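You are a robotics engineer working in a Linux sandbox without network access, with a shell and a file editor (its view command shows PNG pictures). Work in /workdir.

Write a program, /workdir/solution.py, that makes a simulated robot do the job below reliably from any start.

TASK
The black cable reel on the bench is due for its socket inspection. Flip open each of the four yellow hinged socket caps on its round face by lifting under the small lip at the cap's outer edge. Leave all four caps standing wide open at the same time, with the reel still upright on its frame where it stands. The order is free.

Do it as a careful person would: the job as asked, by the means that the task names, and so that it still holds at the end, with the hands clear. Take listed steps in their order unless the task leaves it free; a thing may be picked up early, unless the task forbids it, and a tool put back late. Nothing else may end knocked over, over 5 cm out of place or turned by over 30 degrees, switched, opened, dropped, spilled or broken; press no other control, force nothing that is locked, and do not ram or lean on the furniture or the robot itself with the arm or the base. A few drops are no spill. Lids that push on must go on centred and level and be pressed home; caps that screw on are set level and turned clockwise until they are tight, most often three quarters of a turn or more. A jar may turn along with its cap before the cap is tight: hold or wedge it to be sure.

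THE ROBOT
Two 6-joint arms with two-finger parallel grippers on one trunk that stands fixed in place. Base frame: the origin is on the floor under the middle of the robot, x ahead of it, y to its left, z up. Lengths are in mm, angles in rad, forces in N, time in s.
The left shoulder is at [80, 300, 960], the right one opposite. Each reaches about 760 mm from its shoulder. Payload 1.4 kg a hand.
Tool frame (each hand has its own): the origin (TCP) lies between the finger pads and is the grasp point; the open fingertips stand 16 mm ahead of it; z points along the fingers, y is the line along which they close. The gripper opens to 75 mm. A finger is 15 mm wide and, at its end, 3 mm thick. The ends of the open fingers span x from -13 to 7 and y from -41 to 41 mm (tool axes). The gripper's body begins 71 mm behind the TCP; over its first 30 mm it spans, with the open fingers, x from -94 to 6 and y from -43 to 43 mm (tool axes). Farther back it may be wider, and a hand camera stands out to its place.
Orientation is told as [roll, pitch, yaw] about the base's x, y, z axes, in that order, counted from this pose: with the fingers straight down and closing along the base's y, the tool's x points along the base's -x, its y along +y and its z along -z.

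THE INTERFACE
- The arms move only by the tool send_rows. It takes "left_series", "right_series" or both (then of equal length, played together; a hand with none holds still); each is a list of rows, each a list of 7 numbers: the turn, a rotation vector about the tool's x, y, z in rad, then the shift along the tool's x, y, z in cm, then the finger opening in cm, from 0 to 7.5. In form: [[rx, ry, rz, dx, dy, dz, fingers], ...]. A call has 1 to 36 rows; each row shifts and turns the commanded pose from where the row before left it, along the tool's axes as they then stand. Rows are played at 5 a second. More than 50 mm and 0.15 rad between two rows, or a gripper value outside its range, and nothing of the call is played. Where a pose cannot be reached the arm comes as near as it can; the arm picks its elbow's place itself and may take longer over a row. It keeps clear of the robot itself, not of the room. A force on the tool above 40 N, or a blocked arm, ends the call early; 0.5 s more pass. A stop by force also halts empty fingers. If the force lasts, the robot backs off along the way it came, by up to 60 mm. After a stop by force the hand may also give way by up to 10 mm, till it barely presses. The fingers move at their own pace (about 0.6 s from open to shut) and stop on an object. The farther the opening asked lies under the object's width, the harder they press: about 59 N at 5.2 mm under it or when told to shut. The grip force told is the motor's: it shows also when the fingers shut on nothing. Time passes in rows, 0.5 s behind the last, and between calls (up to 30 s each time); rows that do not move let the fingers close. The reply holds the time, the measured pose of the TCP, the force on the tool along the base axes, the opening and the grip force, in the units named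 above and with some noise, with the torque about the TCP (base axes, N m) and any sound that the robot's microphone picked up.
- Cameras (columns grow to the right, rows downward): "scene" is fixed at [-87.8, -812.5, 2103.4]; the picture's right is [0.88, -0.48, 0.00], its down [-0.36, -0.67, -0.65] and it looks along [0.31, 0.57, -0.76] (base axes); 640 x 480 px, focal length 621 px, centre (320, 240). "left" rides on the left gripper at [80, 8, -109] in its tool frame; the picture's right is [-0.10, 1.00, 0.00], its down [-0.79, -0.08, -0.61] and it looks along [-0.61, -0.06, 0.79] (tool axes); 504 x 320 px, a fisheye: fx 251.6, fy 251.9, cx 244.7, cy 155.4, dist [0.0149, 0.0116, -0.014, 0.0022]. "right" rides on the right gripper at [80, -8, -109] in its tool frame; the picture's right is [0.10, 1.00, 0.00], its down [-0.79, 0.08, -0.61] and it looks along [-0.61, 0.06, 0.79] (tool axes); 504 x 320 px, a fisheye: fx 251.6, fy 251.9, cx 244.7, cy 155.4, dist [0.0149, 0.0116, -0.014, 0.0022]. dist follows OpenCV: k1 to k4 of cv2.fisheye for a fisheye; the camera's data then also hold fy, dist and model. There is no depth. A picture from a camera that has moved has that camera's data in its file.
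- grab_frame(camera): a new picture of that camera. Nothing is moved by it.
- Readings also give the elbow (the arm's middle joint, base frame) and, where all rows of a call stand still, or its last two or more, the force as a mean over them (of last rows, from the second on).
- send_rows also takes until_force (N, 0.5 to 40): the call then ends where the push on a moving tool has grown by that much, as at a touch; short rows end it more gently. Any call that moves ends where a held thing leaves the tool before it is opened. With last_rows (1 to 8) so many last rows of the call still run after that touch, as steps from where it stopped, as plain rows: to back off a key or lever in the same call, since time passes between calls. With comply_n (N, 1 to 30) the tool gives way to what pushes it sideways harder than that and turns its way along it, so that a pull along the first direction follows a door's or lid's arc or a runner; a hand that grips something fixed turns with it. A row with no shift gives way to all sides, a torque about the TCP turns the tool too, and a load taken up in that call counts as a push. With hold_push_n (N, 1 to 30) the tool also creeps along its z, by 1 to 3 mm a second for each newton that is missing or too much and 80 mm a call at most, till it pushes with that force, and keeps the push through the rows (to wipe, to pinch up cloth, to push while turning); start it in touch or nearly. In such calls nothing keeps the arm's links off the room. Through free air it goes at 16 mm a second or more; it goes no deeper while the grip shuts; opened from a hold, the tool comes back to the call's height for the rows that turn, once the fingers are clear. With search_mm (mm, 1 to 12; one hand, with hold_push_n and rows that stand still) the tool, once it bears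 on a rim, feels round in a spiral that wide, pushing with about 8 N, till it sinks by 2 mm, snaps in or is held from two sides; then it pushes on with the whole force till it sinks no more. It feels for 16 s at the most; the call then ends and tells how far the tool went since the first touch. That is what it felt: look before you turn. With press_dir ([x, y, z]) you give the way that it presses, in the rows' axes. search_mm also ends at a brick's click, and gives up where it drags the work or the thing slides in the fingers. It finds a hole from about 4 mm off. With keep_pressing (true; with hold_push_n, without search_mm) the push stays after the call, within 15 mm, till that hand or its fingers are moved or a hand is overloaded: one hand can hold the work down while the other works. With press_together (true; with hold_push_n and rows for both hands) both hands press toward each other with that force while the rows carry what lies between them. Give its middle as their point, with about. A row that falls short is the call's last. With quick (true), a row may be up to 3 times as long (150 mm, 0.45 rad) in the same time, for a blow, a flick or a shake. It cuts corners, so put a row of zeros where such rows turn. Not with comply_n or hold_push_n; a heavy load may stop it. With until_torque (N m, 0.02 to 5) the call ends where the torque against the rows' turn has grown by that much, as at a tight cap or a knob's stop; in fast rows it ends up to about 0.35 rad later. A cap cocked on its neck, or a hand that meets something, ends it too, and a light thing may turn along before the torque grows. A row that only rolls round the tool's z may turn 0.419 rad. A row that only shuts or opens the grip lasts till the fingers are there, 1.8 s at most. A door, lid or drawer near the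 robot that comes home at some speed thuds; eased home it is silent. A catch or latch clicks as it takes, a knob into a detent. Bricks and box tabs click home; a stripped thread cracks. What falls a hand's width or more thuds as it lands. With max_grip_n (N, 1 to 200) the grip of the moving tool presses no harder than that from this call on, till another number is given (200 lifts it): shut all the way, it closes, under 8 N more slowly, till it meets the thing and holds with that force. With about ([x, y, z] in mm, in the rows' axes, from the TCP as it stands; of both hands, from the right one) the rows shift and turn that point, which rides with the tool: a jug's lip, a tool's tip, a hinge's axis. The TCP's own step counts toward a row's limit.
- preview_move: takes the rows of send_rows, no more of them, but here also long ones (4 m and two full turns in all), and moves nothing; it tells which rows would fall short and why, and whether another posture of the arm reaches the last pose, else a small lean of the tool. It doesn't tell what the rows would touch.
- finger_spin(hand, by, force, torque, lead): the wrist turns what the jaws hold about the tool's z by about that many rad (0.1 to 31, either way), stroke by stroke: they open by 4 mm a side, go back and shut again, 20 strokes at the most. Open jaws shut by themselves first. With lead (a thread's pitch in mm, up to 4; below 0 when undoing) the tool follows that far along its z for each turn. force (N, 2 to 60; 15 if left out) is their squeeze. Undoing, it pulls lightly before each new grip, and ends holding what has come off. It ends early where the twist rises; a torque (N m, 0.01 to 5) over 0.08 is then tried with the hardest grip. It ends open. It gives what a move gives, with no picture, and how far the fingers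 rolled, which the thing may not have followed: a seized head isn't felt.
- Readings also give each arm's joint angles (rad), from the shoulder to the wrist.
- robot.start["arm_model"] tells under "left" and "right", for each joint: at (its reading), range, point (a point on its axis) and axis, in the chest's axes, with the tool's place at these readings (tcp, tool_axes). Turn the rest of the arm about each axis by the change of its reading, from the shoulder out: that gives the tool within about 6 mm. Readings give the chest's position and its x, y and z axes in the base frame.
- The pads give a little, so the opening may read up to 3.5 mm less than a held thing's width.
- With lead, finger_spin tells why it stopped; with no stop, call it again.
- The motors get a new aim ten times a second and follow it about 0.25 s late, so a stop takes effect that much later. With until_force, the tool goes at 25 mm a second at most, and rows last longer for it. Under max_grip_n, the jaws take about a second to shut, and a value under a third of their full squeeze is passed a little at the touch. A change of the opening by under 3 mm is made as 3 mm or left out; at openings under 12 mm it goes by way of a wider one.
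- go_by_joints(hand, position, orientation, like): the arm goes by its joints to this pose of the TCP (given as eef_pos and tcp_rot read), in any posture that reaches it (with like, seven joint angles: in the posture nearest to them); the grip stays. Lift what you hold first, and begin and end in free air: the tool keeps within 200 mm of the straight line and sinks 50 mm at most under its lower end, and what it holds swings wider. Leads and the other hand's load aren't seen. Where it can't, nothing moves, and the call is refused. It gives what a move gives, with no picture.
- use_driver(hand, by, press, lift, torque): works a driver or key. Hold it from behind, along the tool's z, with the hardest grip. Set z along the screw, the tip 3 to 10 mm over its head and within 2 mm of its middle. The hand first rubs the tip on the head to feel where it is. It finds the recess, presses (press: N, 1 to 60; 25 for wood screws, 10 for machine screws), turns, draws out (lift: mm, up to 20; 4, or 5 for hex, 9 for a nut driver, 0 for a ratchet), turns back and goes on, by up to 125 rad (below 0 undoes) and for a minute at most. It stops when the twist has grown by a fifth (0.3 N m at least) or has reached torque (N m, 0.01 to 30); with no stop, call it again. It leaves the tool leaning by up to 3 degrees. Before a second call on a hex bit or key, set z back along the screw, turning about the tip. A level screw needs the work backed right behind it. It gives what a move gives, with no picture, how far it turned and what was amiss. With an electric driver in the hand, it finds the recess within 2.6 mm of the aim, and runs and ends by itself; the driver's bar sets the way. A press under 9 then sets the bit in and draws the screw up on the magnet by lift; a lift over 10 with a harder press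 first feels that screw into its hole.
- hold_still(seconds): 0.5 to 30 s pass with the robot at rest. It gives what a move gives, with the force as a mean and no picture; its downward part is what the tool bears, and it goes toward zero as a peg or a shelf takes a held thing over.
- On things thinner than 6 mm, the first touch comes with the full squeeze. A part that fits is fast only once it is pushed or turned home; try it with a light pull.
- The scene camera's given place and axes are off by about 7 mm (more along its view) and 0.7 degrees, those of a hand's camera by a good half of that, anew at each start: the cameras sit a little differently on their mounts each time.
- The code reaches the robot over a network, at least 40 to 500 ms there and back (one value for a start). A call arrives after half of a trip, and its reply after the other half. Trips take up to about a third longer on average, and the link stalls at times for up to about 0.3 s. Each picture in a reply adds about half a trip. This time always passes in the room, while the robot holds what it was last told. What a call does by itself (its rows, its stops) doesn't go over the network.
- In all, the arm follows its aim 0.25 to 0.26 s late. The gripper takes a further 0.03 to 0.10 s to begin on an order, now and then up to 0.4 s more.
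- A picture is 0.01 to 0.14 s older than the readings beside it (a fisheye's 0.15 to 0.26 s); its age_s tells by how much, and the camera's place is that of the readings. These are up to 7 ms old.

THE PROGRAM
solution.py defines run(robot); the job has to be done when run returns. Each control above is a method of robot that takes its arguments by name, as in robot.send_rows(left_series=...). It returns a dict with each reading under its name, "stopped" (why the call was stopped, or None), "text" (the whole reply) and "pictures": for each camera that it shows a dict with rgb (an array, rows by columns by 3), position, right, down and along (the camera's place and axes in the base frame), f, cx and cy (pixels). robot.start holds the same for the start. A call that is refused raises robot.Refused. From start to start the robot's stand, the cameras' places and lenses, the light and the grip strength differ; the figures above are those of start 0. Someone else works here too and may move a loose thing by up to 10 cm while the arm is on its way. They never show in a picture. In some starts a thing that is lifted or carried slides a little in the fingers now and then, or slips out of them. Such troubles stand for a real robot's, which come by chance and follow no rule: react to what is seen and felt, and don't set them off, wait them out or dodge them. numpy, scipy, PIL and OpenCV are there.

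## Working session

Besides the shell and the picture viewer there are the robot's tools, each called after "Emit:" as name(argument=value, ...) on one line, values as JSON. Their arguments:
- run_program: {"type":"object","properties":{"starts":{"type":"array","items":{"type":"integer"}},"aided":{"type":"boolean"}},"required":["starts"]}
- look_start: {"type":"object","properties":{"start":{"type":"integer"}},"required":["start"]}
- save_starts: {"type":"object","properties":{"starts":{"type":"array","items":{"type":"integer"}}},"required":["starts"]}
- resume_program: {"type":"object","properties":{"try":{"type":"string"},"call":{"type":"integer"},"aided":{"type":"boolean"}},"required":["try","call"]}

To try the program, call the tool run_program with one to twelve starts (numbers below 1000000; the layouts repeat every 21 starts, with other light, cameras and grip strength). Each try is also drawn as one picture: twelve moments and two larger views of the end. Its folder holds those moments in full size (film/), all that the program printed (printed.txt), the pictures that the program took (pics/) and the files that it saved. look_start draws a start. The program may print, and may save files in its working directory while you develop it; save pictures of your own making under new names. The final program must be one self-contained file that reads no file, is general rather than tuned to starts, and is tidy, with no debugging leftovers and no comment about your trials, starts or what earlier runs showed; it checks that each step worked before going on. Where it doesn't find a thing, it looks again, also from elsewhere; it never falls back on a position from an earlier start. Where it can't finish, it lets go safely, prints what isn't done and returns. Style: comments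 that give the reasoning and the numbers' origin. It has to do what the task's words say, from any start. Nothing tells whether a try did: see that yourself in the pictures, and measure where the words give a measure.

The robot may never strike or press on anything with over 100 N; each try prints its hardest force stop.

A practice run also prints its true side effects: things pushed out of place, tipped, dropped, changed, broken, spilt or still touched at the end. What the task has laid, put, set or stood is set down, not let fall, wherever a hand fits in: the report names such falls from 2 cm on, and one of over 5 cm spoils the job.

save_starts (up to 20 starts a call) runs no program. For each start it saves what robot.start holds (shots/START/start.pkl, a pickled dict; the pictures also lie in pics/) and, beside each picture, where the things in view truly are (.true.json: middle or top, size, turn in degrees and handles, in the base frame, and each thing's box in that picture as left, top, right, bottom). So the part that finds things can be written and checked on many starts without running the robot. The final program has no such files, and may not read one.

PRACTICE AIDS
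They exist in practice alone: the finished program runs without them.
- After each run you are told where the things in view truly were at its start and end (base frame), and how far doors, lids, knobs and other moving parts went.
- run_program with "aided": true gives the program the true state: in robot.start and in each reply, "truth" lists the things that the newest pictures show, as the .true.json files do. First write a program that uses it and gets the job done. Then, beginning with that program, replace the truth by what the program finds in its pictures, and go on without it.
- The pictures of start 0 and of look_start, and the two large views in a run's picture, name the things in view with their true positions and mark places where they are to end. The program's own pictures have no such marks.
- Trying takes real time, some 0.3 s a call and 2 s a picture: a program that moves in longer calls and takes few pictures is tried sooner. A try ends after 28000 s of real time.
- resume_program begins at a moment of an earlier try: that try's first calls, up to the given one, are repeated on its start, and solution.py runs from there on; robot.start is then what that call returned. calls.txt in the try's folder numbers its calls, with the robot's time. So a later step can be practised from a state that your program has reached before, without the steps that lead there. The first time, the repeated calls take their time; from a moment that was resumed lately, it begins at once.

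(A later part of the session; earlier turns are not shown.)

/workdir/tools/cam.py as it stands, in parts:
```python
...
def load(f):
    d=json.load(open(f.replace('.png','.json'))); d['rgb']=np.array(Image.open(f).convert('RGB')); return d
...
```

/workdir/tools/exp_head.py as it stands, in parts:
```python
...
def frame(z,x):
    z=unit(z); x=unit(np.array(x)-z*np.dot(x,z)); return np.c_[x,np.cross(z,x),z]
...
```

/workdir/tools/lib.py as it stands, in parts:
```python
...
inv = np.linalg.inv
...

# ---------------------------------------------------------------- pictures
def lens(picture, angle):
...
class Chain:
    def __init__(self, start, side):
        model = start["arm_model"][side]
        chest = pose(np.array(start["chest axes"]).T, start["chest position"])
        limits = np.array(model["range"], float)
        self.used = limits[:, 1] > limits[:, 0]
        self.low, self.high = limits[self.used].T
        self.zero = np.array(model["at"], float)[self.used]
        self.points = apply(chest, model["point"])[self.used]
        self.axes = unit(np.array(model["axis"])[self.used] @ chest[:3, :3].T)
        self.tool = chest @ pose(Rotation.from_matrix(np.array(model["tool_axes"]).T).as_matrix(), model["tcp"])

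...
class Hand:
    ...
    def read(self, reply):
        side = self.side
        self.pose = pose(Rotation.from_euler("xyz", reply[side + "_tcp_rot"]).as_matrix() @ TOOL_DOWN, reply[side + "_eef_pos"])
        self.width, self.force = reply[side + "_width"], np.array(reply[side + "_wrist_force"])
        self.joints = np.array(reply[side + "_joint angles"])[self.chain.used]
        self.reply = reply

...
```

```bash
cd /workdir && cat runs/008_start0/log.txt | cut -c1-230; ls runs/008_start0 runs/008_start0/pics | head -80; cat tools/cam.py; cat tools/reach4.py; nproc
```

```text
left fingers [2.3 1.6 8.7 0.5] 0.944954128440367 109
right fingers [-2.3 -0.7  0.8  0.4] 0.9532710280373832 107
search [ 562.7   72.4 1041.9] [ 0.  -0.3  1. ] 0.01354515050167224 488
=== cap 2 left 20 35 75
free     goal [80. 65.] tip [82.   0.1 64.9] aim [79.7  1.3 63.1] F [-1.9 -2.2  3.4]  
         LOOK tip [86.5  6.7 71.2] was [82.   0.1 64.9] rot [-0.3  1.8  0.3] q 0.002 626 [0. 0. 0. 0.] [0.1, 0.0, -0.0, -0.0, 0.2, [643.0, 80.0, 1058.0]]
free     goal [90.9 30. ] tip [91.7 -0.6 28.8] aim [93.5 -0.1 28.1] F [-1.7 -1.1  5.6]  
         LOOK tip [90.6  3.  30.2] was [91.7 -0.6 28.8] rot [ 0.   0.5 -0.1] q 0.001 672 [0. 0. 0. 0.] [0.1, 0.0, -0.0, -0.0, 0.2, [643.0, 80.0, 1058.0]]
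free     goal [86.6 10. ] tip [84.5  0.8 11.2] aim [89.2 -0.1  8.2] F [-2.   0.2  3.4]  
         LOOK tip [84.5  2.  10.9] was [84.5  0.8 11.2] rot [-0.1 -0.3 -0.1] q 0.001 634 [0. 0. 0. 0.] [0.1, 0.0, -0.0, -0.0, 0.2, [643.0, 80.0, 1058.0]]
free     goal [86.6 10. ] tip [85.4  1.4 10. ] aim [89.3 -0.1  8.2] F [-1.  -0.6  2.9]  
         LOOK tip [85.5  1.1 10.2] was [85.4  1.4 10. ] rot [-0.  -0.2  0. ] q 0.001 648 [0. 0. 0. 0.] [0.1, 0.0, -0.0, -0.0, 0.2, [643.0, 80.0, 1058.0]]
land     goal [82.5 -1. ] tip [82.4  0.8  1.4] aim [85.1 -0.1 -2.7] F [-1.1 -1.6  6.2]  
         LOOK tip [81.9  1.2  1.8] was [82.4  0.8  1.4] rot [ 0.4 -0.2 -0.8] q 0.002 637 [0. 0. 0. 0.] [0.1, 0.0, -0.0, -0.0, -0.1, [643.0, 80.0, 1058.0]]
land2    goal [81.  -2.5] tip [81.4  3.9  2.2] aim [82.9  1.8 -4.1] F [-2.5 -2.1  6.6]  
         LOOK tip [81.9  1.1  1.8] was [81.4  3.9  2.2] rot [ 0.9  0.3 -1.1] q 0.003 620 [0. 0. 0. 0.] [0.1, 0.0, -0.0, -0.0, -1.1, [643.0, 80.0, 1058.0]]
in       goal [70. -2.] tip [79.8  3.5  2.2] aim [62.8 -0.5 -3.2] F [5.7 0.9 0.4]  
         LOOK tip [81.3  1.7  2.2] was [79.8  3.5  2.2] rot [ 1.2  1.8 -0.7] q 0.002 672 [0.  0.  1.9 0. ] [0.1, 0.0, -0.0, -0.0, -1.8, [643.0, 80.0, 1058.0]]
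arc5     goal [63.8  3.8] tip [79.6  2.9  6.1] aim [61.1  0.3  5.8] F [ 1.3 -0.1 -0.3]  
         LOOK tip [79.6  2.5  5.9] was [79.6  2.9  6.1] rot [0.7 2.4 0. ] q 0.002 689 [0. 0. 6. 0.] [0.1, 0.0, 3.0, -0.0, -1.8, [643.0, 80.0, 1058.0]]
arc15    goal [62.5 11.4] tip [79.7  2.7 11.7] aim [59.9  0.2 13.4] F [ 2.  -0.1 -2.1]  
         LOOK tip [79.8  2.4 10.9] was [79.7  2.7 11.7] rot [0.5 2.9 0.3] q 0.002 676 [0.  0.  7.2 0. ] [0.1, 0.0, 6.1, -0.0, -1.7, [643.0, 80.0, 1058.0]]
arc30    goal [58.1 22. ] tip [75.5  2.1 23. ] aim [55.8  0.  23.9] F [ 4.6  0.5 -2.7]  
         LOOK tip [75.6  1.7 22.6] was [75.5  2.1 23. ] rot [0.8 2.7 0.1] q 0.003 673 [ 0.   0.  19.8  0. ] [0.1, 0.0, 22.8, 0.0, -1.7, [643.0, 80.0, 1058.0]]
arc50    goal [48.3 33.7] tip [52.4  0.5 35.1] aim [46.3  0.2 35.8] F [ 0.8 -0.9 -3.6]  
         LOOK tip [51.8  0.6 36. ] was [52.4  0.5 35.1] rot [-0.   0.4 -0.2] q 0.003 677 [ 0.   0.  50.5  0. ] [0.1, 0.0, 53.5, -0.0, -1.7, [643.0, 80.0, 1058.0]]
arc75    goal [31.4 42.5] tip [33.7  0.2 41.6] aim [29.4  0.  43.7] F [ 3.3  0.1 -1.2]  
         LOOK tip [33.7  0.3 41.8] was [33.7  0.2 41.6] rot [0.1 0.4 0.1] q 0.018 661 [ 0.   0.  77.6  0. ] [0.1, 0.0, 77.4, -0.0, -1.6, [643.0, 80.0, 1058.0]]
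arc98    goal [13.9 43.6] tip [21.4 -0.4 43.5] aim [ 7.  -0.7 43.1] F [ 4.1  0.2 -0.6]  
         LOOK tip [21.6 -0.1 43.4] was [21.4 -0.4 43.5] rot [0.5 1.5 0.1] q 0.012 556 [ 0.   0.  88.3  0. ] [0.0, 0.0, 95.0, 0.0, -1.6, [643.0, 80.0, 1058.0]]
back     goal [45. 48.] tip [47.7  1.4 47. ] aim [51.5  0.7 49.2] F [-4.   0.1  0.6]  
free     goal [60. 85.] tip [60.   0.2 83.6] aim [58.2 -0.2 86.9] F [ 2.2  0.5 -4.4]  
         LOOK tip [60.7 -1.4 83.4] was [60.   0.2 83.6] rot [-0.2 -0.1  0.1] q 0.002 482 [ 0.   0.  94.9  0. ] [0.0, 0.0, 95.0, -0.0, -1.6, [643.0, 80.0, 1058.0]]
=== cap 0 left 30 10 50
free     goal [80. 65.] tip [80.  -0.1 64.4] aim [79.2 -1.8 63.8] F [-4.8  2.2  4.2]  
         LOOK tip [84.3 -3.9 64.3] was [80.  -0.1 64.4] rot [ 1.3 -0.6  0.1] q 0.028 561 [ 0.   0.  94.9  0. ] [0.0, 0.0, 95.0, -0.0, -1.6, [643.0, 80.0, 1058.0]]
free     goal [97.3 30. ] tip [96.7 -0.9 30. ] aim [95.5 -0.6 28.1] F [-6.3  1.9  6.8]  
         LOOK tip [96.8 -4.7 31.3] was [96.7 -0.9 30. ] rot [ 0.2 -0.6 -0.7] q 0.016 565 [ 0.   0.  94.9  0. ] [0.0, 0.0, 95.0, -0.0, -1.6, [643.0, 80.0, 1058.0]]
free     goal [88.8 10. ] tip [89.  -1.1 10.1] aim [88.7 -0.5  7.2] F [-7.2  1.5  7.9]  
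         LOOK tip [88.3 -2.2 10.2] was [89.  -1.1 10.1] rot [ 0.3 -0.1 -0.2] q 0.017 559 [ 0.   0.  94.9  0. ] [0.0, 0.0, 95.0, -0.0, -1.6, [643.0, 80.0, 1058.0]]
free     goal [88.8 10. ] tip [91.1 -0.1 10.1] aim [94.6  3.  11.2] F [-3.6  0.3  2.1]  
         LOOK tip [90.9 -0.4  9.6] was [91.1 -0.1 10.1] rot [ 0.   0.  -0.1] q 0.016 560 [ 0.   0.  94.9  0. ] [0.0, 0.0, 95.0, -0.0, -1.6, [643.0, 80.0, 1058.0]]
land     goal [82.5 -1. ] tip [78.  -1.4  0.2] aim [79.1 -0.9 -3.3] F [-3.7  1.1  5.2]  
         LOOK tip [78.1 -1.7  0.5] was [78.  -1.4  0.2] rot [ 0.5  0.8 -0.1] q 0.016 580 [ 0.   0.  94.9  0. ] [0.0, 0.0, 95.0, -0.0, -1.6, [643.0, 80.0, 1058.0]]
land2    goal [81.  -2.5] tip [77.9 -2.1  0.4] aim [78.3 -0.7 -4.9] F [-1.5  0.8  5.3]  
         LOOK tip [77.9 -2.   0.1] was [77.9 -2.1  0.4] rot [ 0.4  1.  -0.2] q 0.011 577 [ 0.   0.  94.9  0. ] [0.2, 0.0, 94.9, -0.0, -1.5, [643.0, 80.0, 1058.0]]
in       goal [70. -2.] tip [77.4 -2.   0.1] aim [71.3  1.9 -0.7] F [ 4.4 -0.7 -1.5]  
         LOOK tip [77.3 -2.1  0.8] was [77.4 -2.   0.1] rot [-0.9 -0.6 -0.9] q 0.016 565 [ 1.8  0.  94.9  0. ] [1.1, 0.0, 94.9, 0.0, -1.4, [643.0, 80.0, 1058.0]]
arc5     goal [63.8  3.8] tip [78.2 -3.9  1.9] aim [65.5  1.5  5.3] F [ 0.4 -1.  -4.2]  
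         LOOK tip [77.5 -2.1  0.8] was [78.2 -3.9  1.9] rot [-1.5 -2.1 -0.6] q 0.014 577 [ 1.7  0.  94.9  0. ] [1.2, 0.0, 94.9, 0.0, -1.4, [643.0, 80.0, 1058.0]]
arc15    goal [62.5 11.4] tip [72.7 -1.2  8.9] aim [62.5  0.5 14.2] F [ 3.6 -1.2 -5.6]  
         LOOK tip [72.7 -0.9  7. ] was [72.7 -1.2  8.9] rot [-1.  -1.1  0.1] q 0.018 522 [13.   0.  94.9  0. ] [15.0, 0.0, 94.8, -0.0, -1.4, [643.0, 80.0, 1058.0]]
arc30    goal [58.1 22. ] tip [57.9 -1.4 20.3] aim [59.7  0.3 24.1] F [ 2.6 -1.2 -4.5]  
         LOOK tip [57.1  0.3 17.5] was [57.9 -1.4 20.3] rot [0.1 1.4 1.2] q 0.015 526 [34.1  0.  94.9  0. ] [37.2, 0.0, 94.8, -0.0, -1.4, [643.0, 80.0, 1058.0]]
arc50    goal [48.3 33.7] tip [46.1 -0.1 32.7] aim [50.  -1.1 36.3] F [ 4.4 -4.3 -7.2]  
         LOOK tip [47.4 -1.1 34.7] was [46.1 -0.1 32.7] rot [ 0.2  0.9 -0.5] q 0.013 524 [53.4  0.  94.9  0. ] [59.1, 0.0, 94.7, -0.0, -1.4, [643.0, 80.0, 1058.0]]
arc75    goal [31.4 42.5] tip [29.6 -1.1 42. ] aim [32.9  0.8 44.2] F [ 2.2 -1.7 -5.8]  
         LOOK tip [29.5  0.1 41.5] was [29.6 -1.1 42. ] rot [0.2 0.8 0.3] q 0.028 453 [82.7  0.  94.9  0. ] [84.9, 0.0, 94.7, -0.0, -1.4, [643.0, 80.0, 1058.0]]
arc98    goal [13.9 43.6] tip [21.1 -1.1 42.1] aim [14.9  1.7 44.9] F [ 2.8 -1.3 -3.9]  
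         LOOK tip [22.3 -2.8 43.5] was [21.1 -1.1 42.1] rot [-0.9 -0.6 -0.6] q 0.019 430 [92.2  0.  94.9  0. ] [95.0, 0.0, 94.6, -0.0, -1.4, [643.0, 80.0, 1058.0]]
back     goal [45. 48.] tip [45.5  0.  47.5] aim [52.5  1.4 48.6] F [-2.3 -0.2 -1.3]  
free     goal [60. 85.] tip [62.   0.4 85.1] aim [59.4  0.7 87.6] F [ 3.  -0.9 -6. ]  
         LOOK tip [61.2  3.9 83.5] was [62.   0.4 85.1] rot [-0.2 -0.5  0.5] q 0.022 387 [92.3  0.  94.9  0. ] [95.0, 0.0, 94.6, -0.0, -1.4, [643.0, 80.0, 1058.0]]
=== cap 1 left 45 0 45
free     goal [80. 65.] tip [79.7  1.  63.3] aim [80.5  1.1 63.1] F [-1.2  1.9  3.9]  
         LOOK tip [79.6  6.  62.6] was [79.7  1.  63.3] rot [-0.9 -1.1 -0.1] q 0.005 375 [92.3  0.  94.9  0. ] [95.0, 0.0, 94.6, -0.0, -1.4, [643.0, 80.0, 1058.0]]
free     goal [110.  30.] tip [108.9   0.1  28.5] aim [110.6   1.3  28.1] F [-1.5  2.5  6.3]  
         LOOK tip [107.6   0.5  26.4] was [108.9   0.1  28.5] rot [-0.4  0.2  0.2] q 0.012 373 [92.3  0.  94.9  0. ] [95.0, 0.0, 94.6, -0.0, -1.4, [643.0, 80.0, 1058.0]]
free     goal [93. 10.] tip [90.4  2.   9.6] aim [92.  -0.3  7.4] F [0.9 1.7 4.5]  
         LOOK tip [91.6  2.7  9.5] was [90.4  2.   9.6] rot [0.1 0.7 0.2] q 0.013 369 [92.3  0.  94.9  0. ] [95.0, 0.0, 94.6, -0.0, -1.4, [643.0, 80.0, 1058.0]]
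free     goal [93. 10.] tip [93.5  1.1  8.9] aim [94.4 -1.4 11.8] F [-0.2 -0.3  1.4]  
         LOOK tip [91.6  0.6  8.4] was [93.5  1.1  8.9] rot [ 0.1 -0.  -0. ] q 0.014 364 [92.3  0.  94.9  0. ] [95.0, 0.0, 94.6, -0.0, -1.4, [643.0, 80.0, 1058.0]]
land     goal [82.5 -1. ] tip [81.6  0.8 -0.4] aim [81.3 -0.2 -3.4] F [ 0.7 -0.1  2.7]  
         LOOK tip [83.   1.  -0.4] was [81.6  0.8 -0.4] rot [ 0.2  0.5 -0.2] q 0.011 365 [92.3  0.  94.9  0. ] [95.0, 0.0, 94.6, 0.0, -1.4, [643.0, 80.0, 1058.0]]
land2    goal [81.  -2.5] tip [80.5  1.9 -0.4] aim [78.1  7.1 -2.4] F [ 2.3 -1.2  4.7]  
         LOOK tip [80.5  1.4 -0.3] was [80.5  1.9 -0.4] rot [ 0.1  1.  -0. ] q 0.010 378 [92.3  0.  94.9  0. ] [95.0, 0.0, 94.6, -0.0, -1.6, [643.0, 80.0, 1058.0]]
in       goal [70. -2.] tip [75.7  1.8 -1.1] aim [67.1  7.1 -1.8] F [ 4.4 -2.6  5.4]  
         LOOK tip [76.1  1.7 -0.7] was [75.7  1.8 -1.1] rot [-0.   1.2  0.4] q 0.012 364 [92.3  0.7 94.9  0. ] [95.0, 1.2, 94.5, -0.0, -1.8, [643.0, 79.0, 1058.0]]
arc5     goal [63.8  3.8] tip [69.3  0.7  0.2] aim [63.5 -1.6  5.9] F [ 1.1 -0.5 -1.5]  
         LOOK tip [69.4  1.4  0.3] was [69.3  0.7  0.2] rot [0.2 0.5 1.8] q 0.010 340 [92.3  8.  94.9  0. ] [95.0, 8.1, 94.5, -0.0, -1.8, [643.0, 79.0, 1058.0]]
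arc15    goal [62.5 11.4] tip [67.2  0.7  7.1] aim [61.2 -2.2 13.9] F [ 0.7 -1.4 -7. ]  
         LOOK tip [66.6  0.7  5.3] was [67.2  0.7  7.1] rot [ 0.5 -0.2  0.4] q 0.020 353 [92.3 13.7 94.9  0. ] [95.0, 15.2, 94.4, -0.0, -1.8, [643.0, 79.0, 1058.0]]
arc30    goal [58.1 22. ] tip [58.6  2.4 19.8] aim [57.8 -1.4 24. ] F [-0.4  0.1 -2.3]  
         LOOK tip [57.6  2.1 20.7] was [58.6  2.4 19.8] rot [0.  1.6 0.9] q 0.009 325 [92.3 33.4 94.9  0. ] [95.0, 34.2, 94.4, -0.0, -1.7, [643.0, 79.0, 1058.0]]
arc50    goal [48.3 33.7] tip [48.3  2.  31.8] aim [48.3 -1.6 35.5] F [-0.4 -1.5 -5.7]  
         LOOK tip [45.9 -0.  32.1] was [48.3  2.  31.8] rot [ 1.3 -1.2  0.1] q 0.008 251 [92.3 55.2 94.9  0. ] [95.0, 52.2, 94.3, -0.0, -1.7, [643.0, 79.0, 1058.0]]
arc75    goal [31.4 42.5] tip [31.7  0.6 40.7] aim [31.2 -1.3 44.6] F [ 0.8 -0.1 -4.8]  
         LOOK tip [34.2  2.1 41.9] was [31.7  0.6 40.7] rot [-0.3  0.5 -0.2] q 0.004 208 [92.3 75.7 94.9  0. ] [95.0, 74.1, 94.3, -0.0, -1.7, [643.0, 79.0, 1058.0]]
arc98    goal [13.9 43.6] tip [18.2  5.7 42.3] aim [11.8  3.8 42.9] F [2.7 0.5 3.1]  
         LOOK tip [20.2  6.4 43.5] was [18.2  5.7 42.3] rot [-0.2  1.2  0.9] q 0.004 213 [92.3 94.6 94.9  0. ] [95.0, 95.0, 94.3, -0.0, -1.7, [643.0, 79.0, 1058.0]]
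back     goal [45. 48.] tip [44.7  0.8 47. ] aim [46.2  0.7 50.3] F [-0.5 -0.3 -3.2]  
free     goal [60. 85.] tip [58.9 -2.6 81.3] aim [60.9  1.  87.3] F [-1.6 -1.8 -7.4]  
         LOOK tip [57.5 -4.3 80.5] was [58.9 -2.6 81.3] rot [-0.  -0.  -0.1] q 0.004 223 [92.3 93.6 94.9  0. ] [95.0, 95.0, 94.2, -0.0, -1.7, [643.0, 79.0, 1058.0]]
=== cap 3 right 45 5 45
free     goal [80. 65.] tip [80.5 -1.  66.2] aim [76.9 -0.8 64.8] F [2.7 2.8 3. ]  
         LOOK tip [82.3 -9.5 67.3] was [80.5 -1.  66.2] rot [ 1.1 -0.7 -5. ] q 0.011 306 [92.3 93.6 94.9  0. ] [95.0, 95.0, 94.2, -0.0, -1.7, [643.0, 79.0, 1058.0]]
free     goal [110.  30.] tip [110.2   1.8  30.9] aim [110.5  -2.1  28. ] F [2.5 0.4 7.5]  
         LOOK tip [106.5   0.9  31.3] was [110.2   1.8  30.9] rot [ 0.4  0.1 -0.4] q 0.034 301 [92.3 93.6 94.9  0. ] [95.0, 95.0, 94.2, -0.0, -1.7, [643.0, 79.0, 1058.0]]
free     goal [93. 10.] tip [93.4  1.1 11.1] aim [91.6 -2.6  8.7] F [2.5 0.2 5.7]  
         LOOK tip [94.   1.5  9.8] was [93.4  1.1 11.1] rot [-0.1  0.2 -0.1] q 0.048 330 [92.3 93.6 94.9  0. ] [95.0, 95.0, 94.2, -0.0, -1.7, [643.0, 79.0, 1058.0]]
free     goal [93. 10.] tip [93.4  0.7 10.6] aim [94.  -7.5 11. ] F [-0.1  1.8 -1.2]  
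         LOOK tip [93.4  0.5 10.6] was [93.4  0.7 10.6] rot [-0.3  0.3 -0.1] q 0.047 319 [92.3 93.6 94.9  0. ] [95.0, 95.0, 94.2, -0.0, -1.7, [643.0, 79.0, 1058.0]]
land     goal [82.5 -1. ] tip [82.   0.9 -0.1] aim [81.3 -2.8 -2.3] F [3.6 1.1 6.7]  
         LOOK tip [81.3  1.3  0. ] was [82.   0.9 -0.1] rot [-0.4 -0.   0.7] q 0.047 312 [92.3 93.6 94.9  0. ] [95.0, 95.0, 94.2, -0.0, -1.7, [643.0, 79.0, 1058.0]]
land2    goal [81.  -2.5] tip [79.9  0.4 -0.2] aim [79.2 -0.9 -3.9] F [2.3 2.9 3.5]  
         LOOK tip [80.   0.5  0.2] was [79.9  0.4 -0.2] rot [-0.1  0.4  0.4] q 0.043 320 [92.3 93.6 94.9  0. ] [95.0, 95.0, 94.2, 0.0, -1.5, [643.0, 79.0, 1058.0]]
in       goal [70. -2.] tip [74.2 -0.8 -0.5] aim [68.9 -2.7 -3.4] F [5.6 1.6 6.4]  
         LOOK tip [74.6 -0.1  0.2] was [74.2 -0.8 -0.5] rot [-0.6  0.4 -0.4] q 0.038 314 [92.3 93.6 94.9  3.2] [95.0, 95.0, 94.2, 3.1, -1.2, [643.0, 80.0, 1058.0]]
arc5     goal [63.8  3.8] tip [69.7 -0.3  1.4] aim [62.  -0.9  2.5] F [2.4 1.5 1.9]  
         LOOK tip [70.1 -0.6  0.9] was [69.7 -0.3  1.4] rot [-0.2  0.5 -1.2] q 0.047 309 [92.3 93.6 94.9  7.9] [95.0, 95.0, 94.1, 7.6, -1.2, [643.0, 80.0, 1058.0]]
arc15    goal [62.5 11.4] tip [64.1 -4.9 11.9] aim [60.8  2.  14.5] F [-2.2 -2.2 -7.1]  
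         LOOK tip [64.  -5.9 13.4] was [64.1 -4.9 11.9] rot [-0.4  1.3 -1.2] q 0.034 283 [92.3 93.6 94.9 22.3] [95.0, 95.0, 94.1, 21.2, -1.1, [643.0, 80.0, 1058.0]]
arc30    goal [58.1 22. ] tip [61.4 -3.3 22. ] aim [56.5  2.1 25. ] F [-1.  -0.7 -4.3]  
         LOOK tip [61.5 -3.  22.1] was [61.4 -3.3 22. ] rot [-0.5  1.2 -0.7] q 0.028 280 [92.3 93.6 94.9 31.3] [95.0, 95.0, 94.0, 30.1, -1.1, [643.0, 80.0, 1058.0]]
arc50    goal [48.3 33.7] tip [50.1 -2.7 34.1] aim [47.8  2.4 35.7] F [-1.1 -2.  -4.1]  
         LOOK tip [47.3  0.  32.4] was [50.1 -2.7 34.1] rot [-1.6 -0.5  1.8] q 0.049 222 [92.3 93.6 94.9 54.8] [95.0, 95.0, 94.0, 51.1, -1.1, [643.0, 80.0, 1058.0]]
arc75    goal [31.4 42.5] tip [32.  -1.5 43. ] aim [30.8  2.2 44.8] F [-1.7 -0.8 -2.6]  
         LOOK tip [30.7  2.5 43.2] was [32.  -1.5 43. ] rot [-4.1  8.1 -0.8] q 0.072 157 [92.3 93.6 94.9 78.8] [95.0, 95.0, 93.9, 74.9, -1.1, [643.0, 80.0, 1058.0]]
arc98    goal [13.9 43.6] tip [15.3  0.3 42.6] aim [12.4 -1.1 42.5] F [1.8 3.8 3. ]  
         LOOK tip [23.5 -5.8 42.7] was [15.3  0.3 42.6] rot [  4.2 -15.7   6.3] q 0.022 200 [92.3 93.6 94.9 91.9] [95.0, 95.0, 93.9, 95.0, -1.0, [643.0, 80.0, 1058.0]]
back     goal [45. 48.] tip [45.2 -1.5 48. ] aim [42.   7.  49.4] F [ 2.1 -5.3 -1. ]  
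free     goal [60. 85.] tip [61.3 -2.2 83.6] aim [60.2  1.6 87.4] F [-1.7 -1.3 -5. ]  
         LOOK tip [22.1  9.  97.4] was [61.3 -2.2 83.6] rot [  3.4  19.3 -28.7] q 0.159 107 [ 92.3  93.6  94.9 101.8] [95.0, 95.0, 92.8, 95.0, -1.0, [643.0, 80.0, 1058.0]]
runs/008_start0:
calls.txt
film
film.png
log.txt
notes.pkl
pics
printed.txt
solution.py

runs/008_start0/pics:
000_left.json
000_left.png
000_right.json
000_right.png
000_scene.json
000_scene.png
004_left.json
004_left.png
009_right.json
009_right.png
011_left.json
011_left.png
014_left.json
014_left.png
016_left.json
016_left.png
018_left.json
018_left.png
020_left.json
020_left.png
023_left.json
023_left.png
025_left.json
025_left.png
027_left.json
027_left.png
029_left.json
029_left.png
032_left.json
032_left.png
034_left.json
034_left.png
037_left.json
037_left.png
039_left.json
039_left.png
041_left.json
041_left.png
045_left.json
045_left.png
047_left.json
047_left.png
050_left.json
050_left.png
052_left.json
052_left.png
054_left.json
054_left.png
056_left.json
056_left.png
059_left.json
059_left.png
061_left.json
061_left.png
063_left.json
063_left.png
066_left.json
066_left.png
068_left.json
068_left.png
070_left.json
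070_left.png
073_left.json
073_left.png
075_left.json
075_left.png
078_left.json
078_left.png
081_left.json
import numpy as np, cv2, json
from PIL import Image
def load(f):
    d=json.load(open(f.replace('.png','.json'))); d['rgb']=np.array(Image.open(f).convert('RGB')); return d
def axes(p):
    M=np.array([p['right'],p['down'],p['along']],float).T
    u,_,vt=np.linalg.svd(M); return u@vt
def pix(p,X):
    X=np.asarray(X,float)
    if 'dist' in p:
        r=np.hypot(X[...,0],X[...,1])+1e-9; th=np.arctan2(r,X[...,2]); k=p['dist']; t2=th*th
        d=th*(1+t2*(k[0]+t2*(k[1]+t2*(k[2]+t2*k[3]))))
        return np.stack([p['f']*d*X[...,0]/r+p['cx'],p['fy']*d*X[...,1]/r+p['cy']],-1)
    return np.stack([p['f']*X[...,0]/X[...,2]+p['cx'],p['f']*X[...,1]/X[...,2]+p['cy']],-1)
def proj(p,W): return pix(p,(np.asarray(W)-np.array(p['position']))@axes(p))
def rays(p,uv):
    uv=np.asarray(uv,float)
    if 'dist' in p:
        a=(uv[...,0]-p['cx'])/p['f']; b=(uv[...,1]-p['cy'])/p['fy']; d=np.hypot(a,b)+1e-9; th=d.copy(); k=p['dist']
        for _ in range(8):
            t2=th*th; th=d/(1+t2*(k[0]+t2*(k[1]+t2*(k[2]+t2*k[3]))))
        return np.stack([np.sin(th)*a/d,np.sin(th)*b/d,np.cos(th)],-1)
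    v=np.stack([(uv[...,0]-p['cx'])/p['f'],(uv[...,1]-p['cy'])/p['f'],np.ones(uv.shape[:-1])],-1)
    return v/np.linalg.norm(v,axis=-1,keepdims=True)
from dbg import *
import pickle,itertools
st=pickle.load(open('shots/0/start.pkl','rb'))
def grip(al,th,psi,sign):
    al,th,psi=np.radians([al,th,psi]); z=np.array([-np.sin(th),0,-np.cos(th)]); x=np.array([0,sign,0.])
    return turn([0,0,al])@axes(z*np.cos(psi)+x*np.sin(psi),x)
C=Chain(st,'left')
for fx in (560,610):
    F=TRUEF.copy(); F[0,3]=fx; K=F@cap_frame(2); tl=np.sign(K[1,1]); w=75
    for al,th,psi in ((0,15,30),(0,20,30),(0,20,35),(0,20,40),(10,20,30),(10,25,30),(15,25,35),(10,25,40)):
        out=[]
        for u,z in ((80,60),(85,30),(80,-2),(60,25),(40,40),(14,44),(50,60),(60,90)):
            R=grip(al*tl,th,psi,-tl); tip=np.array([-4,np.sign(R[0,1])*w/2,16]); G=K@pose(R,np.array([u,0,z])-R@tip)
            q=C.inverse(G,np.array([0,.5,1.5,0,1.57,0])); out.append(f'{C.room(q):5.2f}')
            if z==-2: cam=apply(G,[(x,8+y,z) for x,z in ((103,-115),(90,-98),(85,-137)) for y in (-18,18)])[:,2].min()-900; qq=q
        print(fx,al,th,psi,' '.join(out),round(cam),qq)
2
```

View /workdir/start0/pics/000_scene.png

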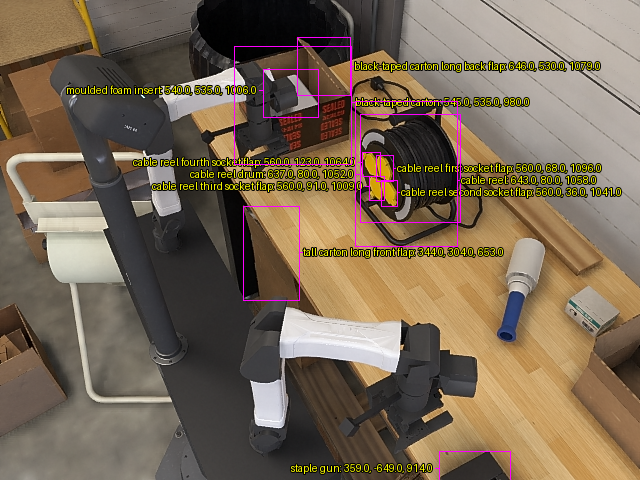

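```bash
cd /workdir && cat > tools/core.py <<'EOF'
"""Flip open the four yellow socket caps of the cable reel.

One open finger is the tool. Its tip is set down on the reel's face just outside a cap's lip,
slid under the lip and led round the hinge until the cap stands at its stop. Nothing is gripped.

The gap under a lip is 5 mm, less than the arm's readings can be trusted for. So the hand is
steered by its own camera: a model of the four caps is fitted to the yellow outline in each
picture, which gives the face's pose and the caps' angles relative to the fingers.

Lengths are in mm. Angles of caps and of the hand against a cap are in degrees, others in rad.
Poses are 4 x 4 matrices.
"""
from collections import namedtuple
from itertools import product

import cv2
import numpy as np
from numpy.linalg import inv, norm
from scipy.ndimage import map_coordinates
from scipy.optimize import least_squares
from scipy.spatial.transform import Rotation


class Trouble(Exception):
    """A step did not work; the text says what was seen or felt."""


# ---------------------------------------------------------------------------- geometry

def unit(vectors):
    vectors = np.asarray(vectors, float)
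    return vectors / norm(vectors, axis=-1, keepdims=True)


def turn(vector):
    return Rotation.from_rotvec(vector).as_matrix()


def axes(z, x):
    """The rotation with this z axis whose x axis is as near as it can be to the given one."""
    z = unit(z)
    x = unit(np.asarray(x, float) - z * np.dot(x, z))
    return np.c_[x, np.cross(z, x), z]


def pose(rotation, position=(0, 0, 0)):
    result = np.eye(4)
    result[:3, :3], result[:3, 3] = rotation, position
    return result


def apply(transform, points):
    return np.asarray(points, float) @ transform[:3, :3].T + transform[:3, 3]


def turn_between(start, goal):
    return Rotation.from_matrix(goal[:3, :3] @ start[:3, :3].T).as_rotvec()


def between(start, goal, step):
    """Poses on the straight way to the goal, at most step and 0.1 rad apart."""
    shift, spin = goal[:3, 3] - start[:3, 3], turn_between(start, goal)
    count = int(np.ceil(max(1, norm(shift) / step, norm(spin) / 0.1)))
    return [pose(turn(spin * share) @ start[:3, :3], start[:3, 3] + shift * share)
            for share in np.arange(1, count + 1) / count]


# ---------------------------------------------------------------------------- shapes

# The reel's sizes, as measured on it. The face frame has its origin in the middle of the four
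# hinges and z out of the face. A cap's frame is that turned by quarters, so that its axes are
# (out, across, up): out from the middle to the lip, across along the hinge, up off the face.
HINGE = 20.0             # from the middle of the face to each hinge
HUB = -3.5               # height of the surface that the caps lie on
AXLE_HEIGHT = 152.0      # middle of the face above the feet of the frame, so above the bench
PLATE = np.array([(out, side * across, up)
                  for out, across in ((6.2, 0), (34.4, 30.3), (60.7, 28.2), (74.8, 0))
                  for side in ((1, -1) if across else (1,)) for up in (-0.4, 3.0)])
LIP = np.array(list(product((67.6, 78.8), (-8, 8), (2.6, 8.3))))
# The space that the caps can sweep, with 15 mm to spare: only they are yellow within it.
SURROUND = np.array([(radius * np.cos(angle), radius * np.sin(angle), up)
                     for radius, up in ((95, 0), (55, 65))
                     for angle in np.arange(12) * np.pi / 6])

# The hand's sizes in the tool frame, from its description and its camera's view of it. A finger
# is given with y counted from its inner face: the last 24 mm exactly, the rest generously.
FULL_OPENING = 75.0
FINGERTIP = np.array([(5, 0, 16), (5, 2.2, 16), (6, 0, 15), (6, 2.4, 15), (-5.3, 0, 16),
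                      (-5.3, 2.2, 16), (6, 0, -8), (6, 6.5, -8), (-12.5, 0, 8.4), (-26, 0, -8),
                      (-26, 6, -8)])
FINGER = np.vstack([FINGERTIP, list(product((7, -65), (0, 26), (-55,)))])
# Outermost corners of the camera, the gripper's body and the wrist.
WRIST = (-44, 0, -240)
BULK = np.array([*((x, y, z) for x, z in ((103, -115), (85, -137)) for y in (-26, 26)),
                 *product((6, -94), (-43, 43), (-71, -101)),
                 *np.add(WRIST, list(product((-30, 30), (-30, 30), (0,))))])


def cap_frame(cap):
    return pose(turn([0, 0, cap * np.pi / 2]))


def cap_solids(angles):
    """The plates and lips of the four caps at these angles, as convex solids in the face frame."""
    swings = [cap_frame(cap) @ pose(turn([0, -np.radians(angle), 0]), (HINGE, 0, 0))
              for cap, angle in enumerate(angles)]
    return [apply(swing, part - (HINGE, 0, 0)) for swing in swings for part in (PLATE, LIP)]


def finger_solids(shape, opening):
    return [(shape + (0, opening / 2, 0)) * (1, side, 1) for side in (1, -1)]


# ---------------------------------------------------------------------------- pictures

def lens(picture, angle):
    """OpenCV's fisheye model: distance from the picture's centre, in focal lengths."""
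    return angle * (1 + sum(k * angle ** (2 * i + 2) for i, k in enumerate(picture["dist"])))


def to_pixels(picture, points):
    radius = np.hypot(points[..., 0], points[..., 1]) + 1e-9
    scale = lens(picture, np.arctan2(radius, points[..., 2])) / radius
    flat = points[..., :2] * scale[..., None]
    return flat * (picture["f"], picture["fy"]) + (picture["cx"], picture["cy"])


def to_rays(picture, pixels):
    flat = (pixels - (picture["cx"], picture["cy"])) / (picture["f"], picture["fy"])
    angle = radius = norm(flat, axis=-1, keepdims=True) + 1e-9
    for _ in range(8):
        angle = angle * radius / lens(picture, angle)
    return np.concatenate([flat * np.sin(angle) / radius, np.cos(angle)], -1)


def outline(mask, level, least_step):
    """Points on the mask's border where level falls by least_step, to a fraction of a pixel.

    Each is put where a sharp edge would give the same sum of level across it, so that neither
    the camera's blur nor the mask's threshold shifts it.
    """
    contours, _ = cv2.findContours(mask.astype(np.uint8), cv2.RETR_LIST, cv2.CHAIN_APPROX_NONE)
    points = np.vstack([np.zeros((0, 2), int), *(contour[:, 0] for contour in contours)])
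    points = points[((points > 3) & (points < np.array(mask.shape[::-1]) - 4)).all(1)]
    down, right = np.gradient(cv2.GaussianBlur(mask.astype(np.float32), (0, 0), 1.5))
    column, row = points.T
    normals = -unit(np.c_[right[row, column], down[row, column]] + 1e-9)
    steps = np.arange(-2.5, 3.6, 0.25)
    probes = points[:, None] + normals[:, None] * steps[:, None]
    profile = map_coordinates(level, [probes[..., 1], probes[..., 0]], order=1)
    inside, outside = profile[:, :3].mean(1), profile[:, -3:].mean(1)
    sharp = inside - outside > least_step
    share = (profile[sharp] - outside[sharp, None]) / (inside - outside)[sharp, None]
    offset = steps[0] + 0.25 * (np.clip(share, 0, 1).sum(1) - 0.5)
    return points[sharp] + normals[sharp] * offset[:, None]


def silhouette(solid, to_camera):
    """The corners that bound a convex solid in the camera's view, in order."""
    corners = apply(to_camera, solid)
    flat = corners[:, :2] / np.maximum(corners[:, 2:], 1)
    return corners[cv2.convexHull(flat.astype(np.float32), returnPoints=False)[:, 0]]


def off_outline(picture, rays, solids, to_camera):
    """How far each ray passes outside (+) or inside (-) the solids' outline, in pixels."""
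    hulls = [silhouette(solid, to_camera) for solid in solids]
    sides = [unit(np.cross(np.roll(hull, -1, 0), hull)) for hull in hulls]
    return picture["f"] * np.min([(rays @ normals.T).max(1) for normals in sides], 0)


def paint(picture, solids, to_camera):
    """The mask that the solids cover. Edges go in thirds, as the fisheye bends them."""
    canvas = np.zeros(picture["rgb"].shape[:2], np.uint8)
    for solid in solids:
        hull = silhouette(solid, to_camera)
        border = np.linspace(hull, np.roll(hull, -1, 0), 3, endpoint=False, axis=1)
        pixels = to_pixels(picture, border.reshape(-1, 3))
        cv2.fillPoly(canvas, [np.round(pixels * 16).astype(np.int32)], 1, shift=4)
    return canvas > 0


def fit_mount(picture, grey, opening, mount):
    """The camera's true place on the hand, from the outline of the two dark fingertips.

    Gives the corrected mount and the share of the outline that it explains. Two fingertips fix
    the shift and the roll; a tilt of the camera shows as a shift and is taken as one, which is
    right for all that is near the fingertips.
    """
    solids = finger_solids(FINGERTIP, opening)
    edges = []
    for solid in solids:
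        # A window that holds the fingertip even if the camera is 10 mm (17 px) off its place.
        x, y = to_pixels(picture, apply(inv(mount), solid[0])).astype(int) - (35, 28)
        patch = grey[y:y + 75, x:x + 70]
        _, dark = cv2.threshold(cv2.GaussianBlur(patch, (0, 0), 0.7), 0, 1,
                                cv2.THRESH_BINARY_INV + cv2.THRESH_OTSU)
        dark = cv2.morphologyEx(dark, cv2.MORPH_OPEN, np.ones((3, 3), np.uint8))
        _, labels = cv2.connectedComponents(dark)
        finger = labels == np.bincount(labels.ravel(), dark.ravel()).argmax()
        points = outline(finger, -patch.astype(float), 25)
        if len(points) < 40:
            return mount, 0.0
        # The first 26 rows of a finger lie within its exactly known part.
        edges.append(points[points[:, 1] < points[:, 1].min() + 26] + (x, y))
    rays = to_rays(picture, np.vstack(edges))

    def corrected(change):
        return mount @ pose(turn([0, 0, change[3] / 100]), change[:3])

    def misfit(change):
        return off_outline(picture, rays, solids, inv(corrected(change)))

    change = np.zeros(4)
    for scale in (20, 3, 0.5):
        change = least_squares(misfit, change, loss="cauchy", f_scale=scale).x
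    return corrected(change), np.mean(np.abs(misfit(change)) < 0.6)


Fit = namedtuple("Fit", "face angles mismatch")
# Shadows and glare leave a few hundredths of the caps' area unexplained; a face that is 5 mm
# off leaves over a tenth.
MOST_MISMATCH = 0.1


class Sight:
    """The yellow in one picture of a hand camera, and the fit of the caps to it."""

    def __init__(self, picture, tool, mount, opening):
        self.picture, self.camera = picture, tool @ mount
        fingers = paint(picture, finger_solids(FINGER, opening), inv(mount))
        self.free = cv2.dilate(fingers.astype(np.uint8), np.ones((7, 7))) == 0
        # Yellowness: what both red and green have more than blue. The caps have 0.8 times as
        # much green as red and next to no blue; wood and card have half as much blue as green.
        red, green, blue = np.moveaxis(picture["rgb"].astype(np.float32), -1, 0)
        level = np.minimum(red, 1.25 * green) - blue
        red, green, blue, smooth = (cv2.GaussianBlur(layer, (0, 0), 0.8)
                                    for layer in (red, green, blue, level))
        self.yellow = (self.free & (green - 2 * blue > 40) & (blue < 0.3 * green)
                       & (green > 0.62 * red) & (green < red))
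        # Glare and shade take much of a cap's yellowness, so a third of the full level is enough
        # for an edge, and only under a sixth is surely no cap. The rest counts for neither.
        full = np.percentile(smooth[self.yellow], 80) if self.yellow.sum() > 100 else 255
        self.plain = self.free & (smooth < full / 6)
        edges = outline(smooth > full / 3, level, full / 5)
        column, row = np.round(edges).astype(int).T
        self.rays = to_rays(picture, edges[self.free[row, column]])

    def mismatch(self, face, angles):
        """The share of the caps' area in which model and picture contradict each other."""
        to_camera = inv(self.camera) @ face
        caps = paint(self.picture, cap_solids(angles), to_camera) & self.free
        yellow = paint(self.picture, [SURROUND], to_camera) & self.yellow
        if yellow.sum() < max(300, caps.sum() / 4):
            return 1.0
        return (np.sum(caps & self.plain) + np.sum(yellow & ~caps)) / np.sum(caps | yellow)

    def scan(self, face, angles, caps):
        """The angles with each of these caps set to the best of its whole range."""
        for cap in caps:
            trials = np.tile(angles, (20, 1))
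            trials[:, cap] = np.linspace(0, 95, 20)
            angles = min(trials, key=lambda trial: self.mismatch(face, trial))
        return angles

    def fit(self, face, angles, caps=()):
        """Refine the face's pose, and the angles of these caps, on the yellow outline."""
        expected = inv(self.camera) @ face
        # Open caps alone hardly fix the pose, so it is tied to the expected one: a degree of
        # turn or 5 mm of shift costs as much as one edge point that is a pixel off.
        ties = np.r_[[1.0] * 3, [0.2] * 3, [0.05] * len(caps)]

        def changed(change):
            new_angles = angles.copy()
            new_angles[list(caps)] += change[6:]
            return expected @ pose(turn(np.radians(change[:3])), change[3:6]), new_angles

        def misfit(change, rays):
            to_camera, new_angles = changed(change)
            return off_outline(self.picture, rays, cap_solids(new_angles), to_camera)

        def cost(change, rays, scale):
            # Cauchy's loss, so that edges of glare or of other things have little say.
            off = misfit(change, rays) / scale
            return np.r_[scale * np.sign(off) * np.sqrt(np.log1p(off ** 2)), ties * change]

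        change = np.zeros(len(ties))
        for gate in (20, 6, 2):
            near = self.rays[np.abs(misfit(change, self.rays)) < gate]
            change = least_squares(cost, change, args=(near, gate / 4),
                                   max_nfev=25, xtol=1e-3, ftol=1e-4).x
        to_camera, new_angles = changed(change)
        new_face, new_angles = self.camera @ to_camera, np.clip(new_angles, 0, 100)
        return Fit(new_face, new_angles, self.mismatch(new_face, new_angles))

    def spot(self, mask):
        """The direction of a mask's middle, and the mask's spread about it."""
        rays = to_rays(self.picture, np.argwhere(mask)[:, ::-1])
        return unit(rays.mean(0)), norm(rays.std(0))

    def cover(self, blob, rotation, angles):
        """The face's pose, turned like this, at which the caps lie over a blob of yellow."""
        direction, spread = self.spot(blob)
        to_camera = pose(self.camera[:3, :3].T @ rotation, 300 * direction)
        for _ in range(3):
            drawn = paint(self.picture, cap_solids(angles), to_camera) & self.free
            if drawn.sum() > 100:
                drawn_direction, drawn_spread = self.spot(drawn)
                to_camera[:3, 3] += norm(to_camera[:3, 3]) * (direction - drawn_direction)
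                to_camera[:3, 3] *= drawn_spread / spread
        return self.camera @ to_camera

    def search(self, rotation, angles):
        """Find the face anywhere in the picture and measure all caps; None if it isn't there.

        Rotation and angles are first guesses. The three largest blobs of yellow are tried, each
        with three turns of the drum: the face repeats every 90 degrees and the fit finds 20.
        """
        merged = cv2.dilate(self.yellow.astype(np.uint8), np.ones((15, 15)))
        _, labels = cv2.connectedComponents(merged)
        areas = np.bincount(labels.ravel(), self.yellow.ravel())
        for label in np.argsort(-areas)[:3]:
            if areas[label] < 300:
                break
            fits = []
            for spin in np.radians([0, -30, 30]):
                face = self.cover(self.yellow & (labels == label),
                                  rotation @ turn([0, 0, spin]), angles)
                face = self.fit(face, angles).face
                fits.append(self.fit(face, self.scan(face, angles, range(4)), range(4)))
            best = min(fits, key=lambda fit: fit.mismatch)
            if best.mismatch < MOST_MISMATCH:
                return best
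        return None


# ---------------------------------------------------------------------------- arms

# The tool's axes at roll = pitch = yaw = 0.
TOOL_DOWN = np.diag([-1.0, 1.0, -1.0])
# Friction stops each joint about this far short of its command (rad, from the shoulder out).
JOINT_LAG = np.array([4, 10, 9, 7, 5, 4]) / 1000


class Chain:
    """Kinematics of one arm, from the robot's own arm model."""

    def __init__(self, start, side):
        model = start["arm_model"][side]
        chest = pose(np.transpose(start["chest axes"]), start["chest position"])
        limits = np.array(model["range"], float)
        self.used = limits[:, 1] > limits[:, 0]      # one of the seven listed joints is fixed
        self.low, self.high = limits[self.used].T
        self.zero = np.array(model["at"], float)[self.used]
        self.points = apply(chest, model["point"])[self.used]
        self.axes = unit(np.array(model["axis"])[self.used] @ chest[:3, :3].T)
        tool_x, _, tool_z = model["tool_axes"]
        self.tool = chest @ pose(axes(tool_z, tool_x), model["tcp"])

    def forward(self, joints):
        """The tool's pose and the Jacobian, in which 200 mm count like 1 rad."""
        so_far, points, directions = np.eye(4), [], []
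        rotations = turn(self.axes * (joints - self.zero)[:, None])
        for point, axis, rotation in zip(self.points, self.axes, rotations):
            points.append(apply(so_far, point))
            directions.append(so_far[:3, :3] @ axis)
            so_far = so_far @ pose(rotation, point - rotation @ point)
        tool = so_far @ self.tool
        return tool, np.c_[np.cross(directions, tool[:3, 3] - points) / 200, directions].T

    def inverse(self, goal, joints):
        """The joint angles near the given ones that reach the goal, or None."""
        for _ in range(30):
            tool, jacobian = self.forward(joints)
            error = np.r_[(goal[:3, 3] - tool[:3, 3]) / 200, turn_between(tool, goal)]
            if norm(error) < 2e-4:
                return joints
            step = np.linalg.solve(jacobian.T @ jacobian + 1e-3 * np.eye(6), jacobian.T @ error)
            joints = np.clip(joints + step * min(1, 0.4 / np.abs(step).max()), self.low, self.high)
        return None

    def room(self, goals, joints):
        """The least distance of a joint from its limits over these poses; -1 if out of reach."""
        least = np.inf
        for goal in goals:
            joints = self.inverse(goal, joints)
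            if joints is None:
                return -1.0
            least = min(least, *(joints - self.low), *(self.high - joints))
        return least


class Hand:
    """One arm with its gripper and camera."""

    def __init__(self, robot, side):
        self.robot, self.side, self.chain = robot, side, Chain(robot.start, side)
        self.outward = 1 if side == "left" else -1
        self.read(robot.start)
        self.aim, self.opening = self.pose, FULL_OPENING     # what the hand is told; pose is read
        picture = robot.start["pictures"][side]
        camera = pose(axes(picture["along"], picture["right"]), picture["position"])
        self.mount = inv(self.pose) @ camera

    def read(self, reply):
        rotation = Rotation.from_euler("xyz", reply[self.side + "_tcp_rot"]).as_matrix()
        self.pose = pose(rotation @ TOOL_DOWN, reply[self.side + "_eef_pos"])
        self.width = reply[self.side + "_width"]
        self.joints = np.array(reply[self.side + "_joint angles"])[self.chain.used]

    def check(self, reply):
        """Take in a move's reply. After a stop the arm is held where it has got to."""
        self.read(reply)
        if reply["stopped"]:
            self.aim = self.pose
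            raise Trouble(f"the {self.side} arm was stopped: {reply['stopped']}")

    def jump(self, goal):
        """Go by the joints. Unlike rows, this makes known exactly what the hand is told."""
        orientation = Rotation.from_matrix(goal[:3, :3] @ TOOL_DOWN).as_euler("xyz")
        reply = self.robot.go_by_joints(hand=self.side, position=goal[:3, 3].tolist(),
                                        orientation=orientation.tolist())
        self.aim = goal
        self.check(reply)

    def send(self, aims):
        """Lead the commanded pose through these, within the limits of 50 mm and 36 rows."""
        rows = []
        for aim in aims:
            for next_aim in between(self.aim, aim, 45):
                row = inv(self.aim) @ next_aim
                spin = Rotation.from_matrix(row[:3, :3]).as_rotvec()
                rows.append(np.r_[spin, row[:3, 3] / 10, self.opening / 10].tolist())
                self.aim = next_aim
        for first in range(0, len(rows), 36):
            self.check(self.robot.send_rows(**{self.side + "_series": rows[first:first + 36]}))

    def move(self, *goals, step=35):
        """Go straight through the goals, step mm a row, aiming each joint ahead by its lag."""
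        path = [self.pose]
        for goal in goals:
            path += between(path[-1], goal, step)
        postures = [self.joints]
        for place in path:
            postures.append(self.chain.inverse(place, postures[-1]))
            if postures[-1] is None:
                raise Trouble(f"the way is out of the {self.side} arm's reach")
        ways = np.clip(np.diff(postures[1:], axis=0) / 0.001, -1, 1)
        self.send([self.chain.forward(joints)[0] for joints in postures[2:] + JOINT_LAG * ways])

    def picture(self):
        return self.robot.grab_frame(camera=self.side)["pictures"][self.side]

    def look(self):
        return Sight(self.picture(), self.pose, self.mount, self.width)

    def resting(self, inward=0.0, down=0.6):
        """The pose at rest: ahead of the shoulder, 160 mm above it, and clear of the bench.

        The fingers point ahead, and inward and down by these slopes. The camera hangs below
        them and looks 37 degrees higher than they point, so about level by default.
        """
        rotation = axes((1, -self.outward * inward, -down), (0, 0, -1))
        return pose(rotation, (340, self.outward * 280, 1120))

    def prepare(self):
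        """Come to the resting pose, and find out where the camera sits."""
        # A hand may hang below the bench's edge: it first rises straight, drawing back a little.
        raised = self.aim.copy()
        raised[:3, 3] += (-15, 0, max(0, 1030 - raised[2, 3]))
        self.send(between(self.aim, raised, 25))
        self.jump(self.resting())
        # The dark fingers need a light background. They stay put in the picture while the room
        # does not, so the lightest of several views leaves them alone dark.
        lightest, fits = 0, []
        for inward, down in ((0, 0.2), (0.3, 0.1), (0.5, 0.4), (0.2, 0.8)):
            self.move(self.resting(inward, down))
            picture = self.picture()
            lightest = np.maximum(lightest, cv2.cvtColor(picture["rgb"], cv2.COLOR_RGB2GRAY))
            fits.append(fit_mount(picture, lightest, self.width, self.mount))
            if fits[-1][1] > 0.88:       # all but the points at the rounded corners
                break
        self.mount, share = max(fits, key=lambda fit: fit[1])
        if share < 0.6:
            raise Trouble(f"the {self.side} camera does not show its fingertips clearly")


# ---------------------------------------------------------------------------- hooking a cap

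# Places of the fingertip are (out, up) in the cap's frame.
STAND_OFF = (65, 85)     # 26 mm higher than an open cap
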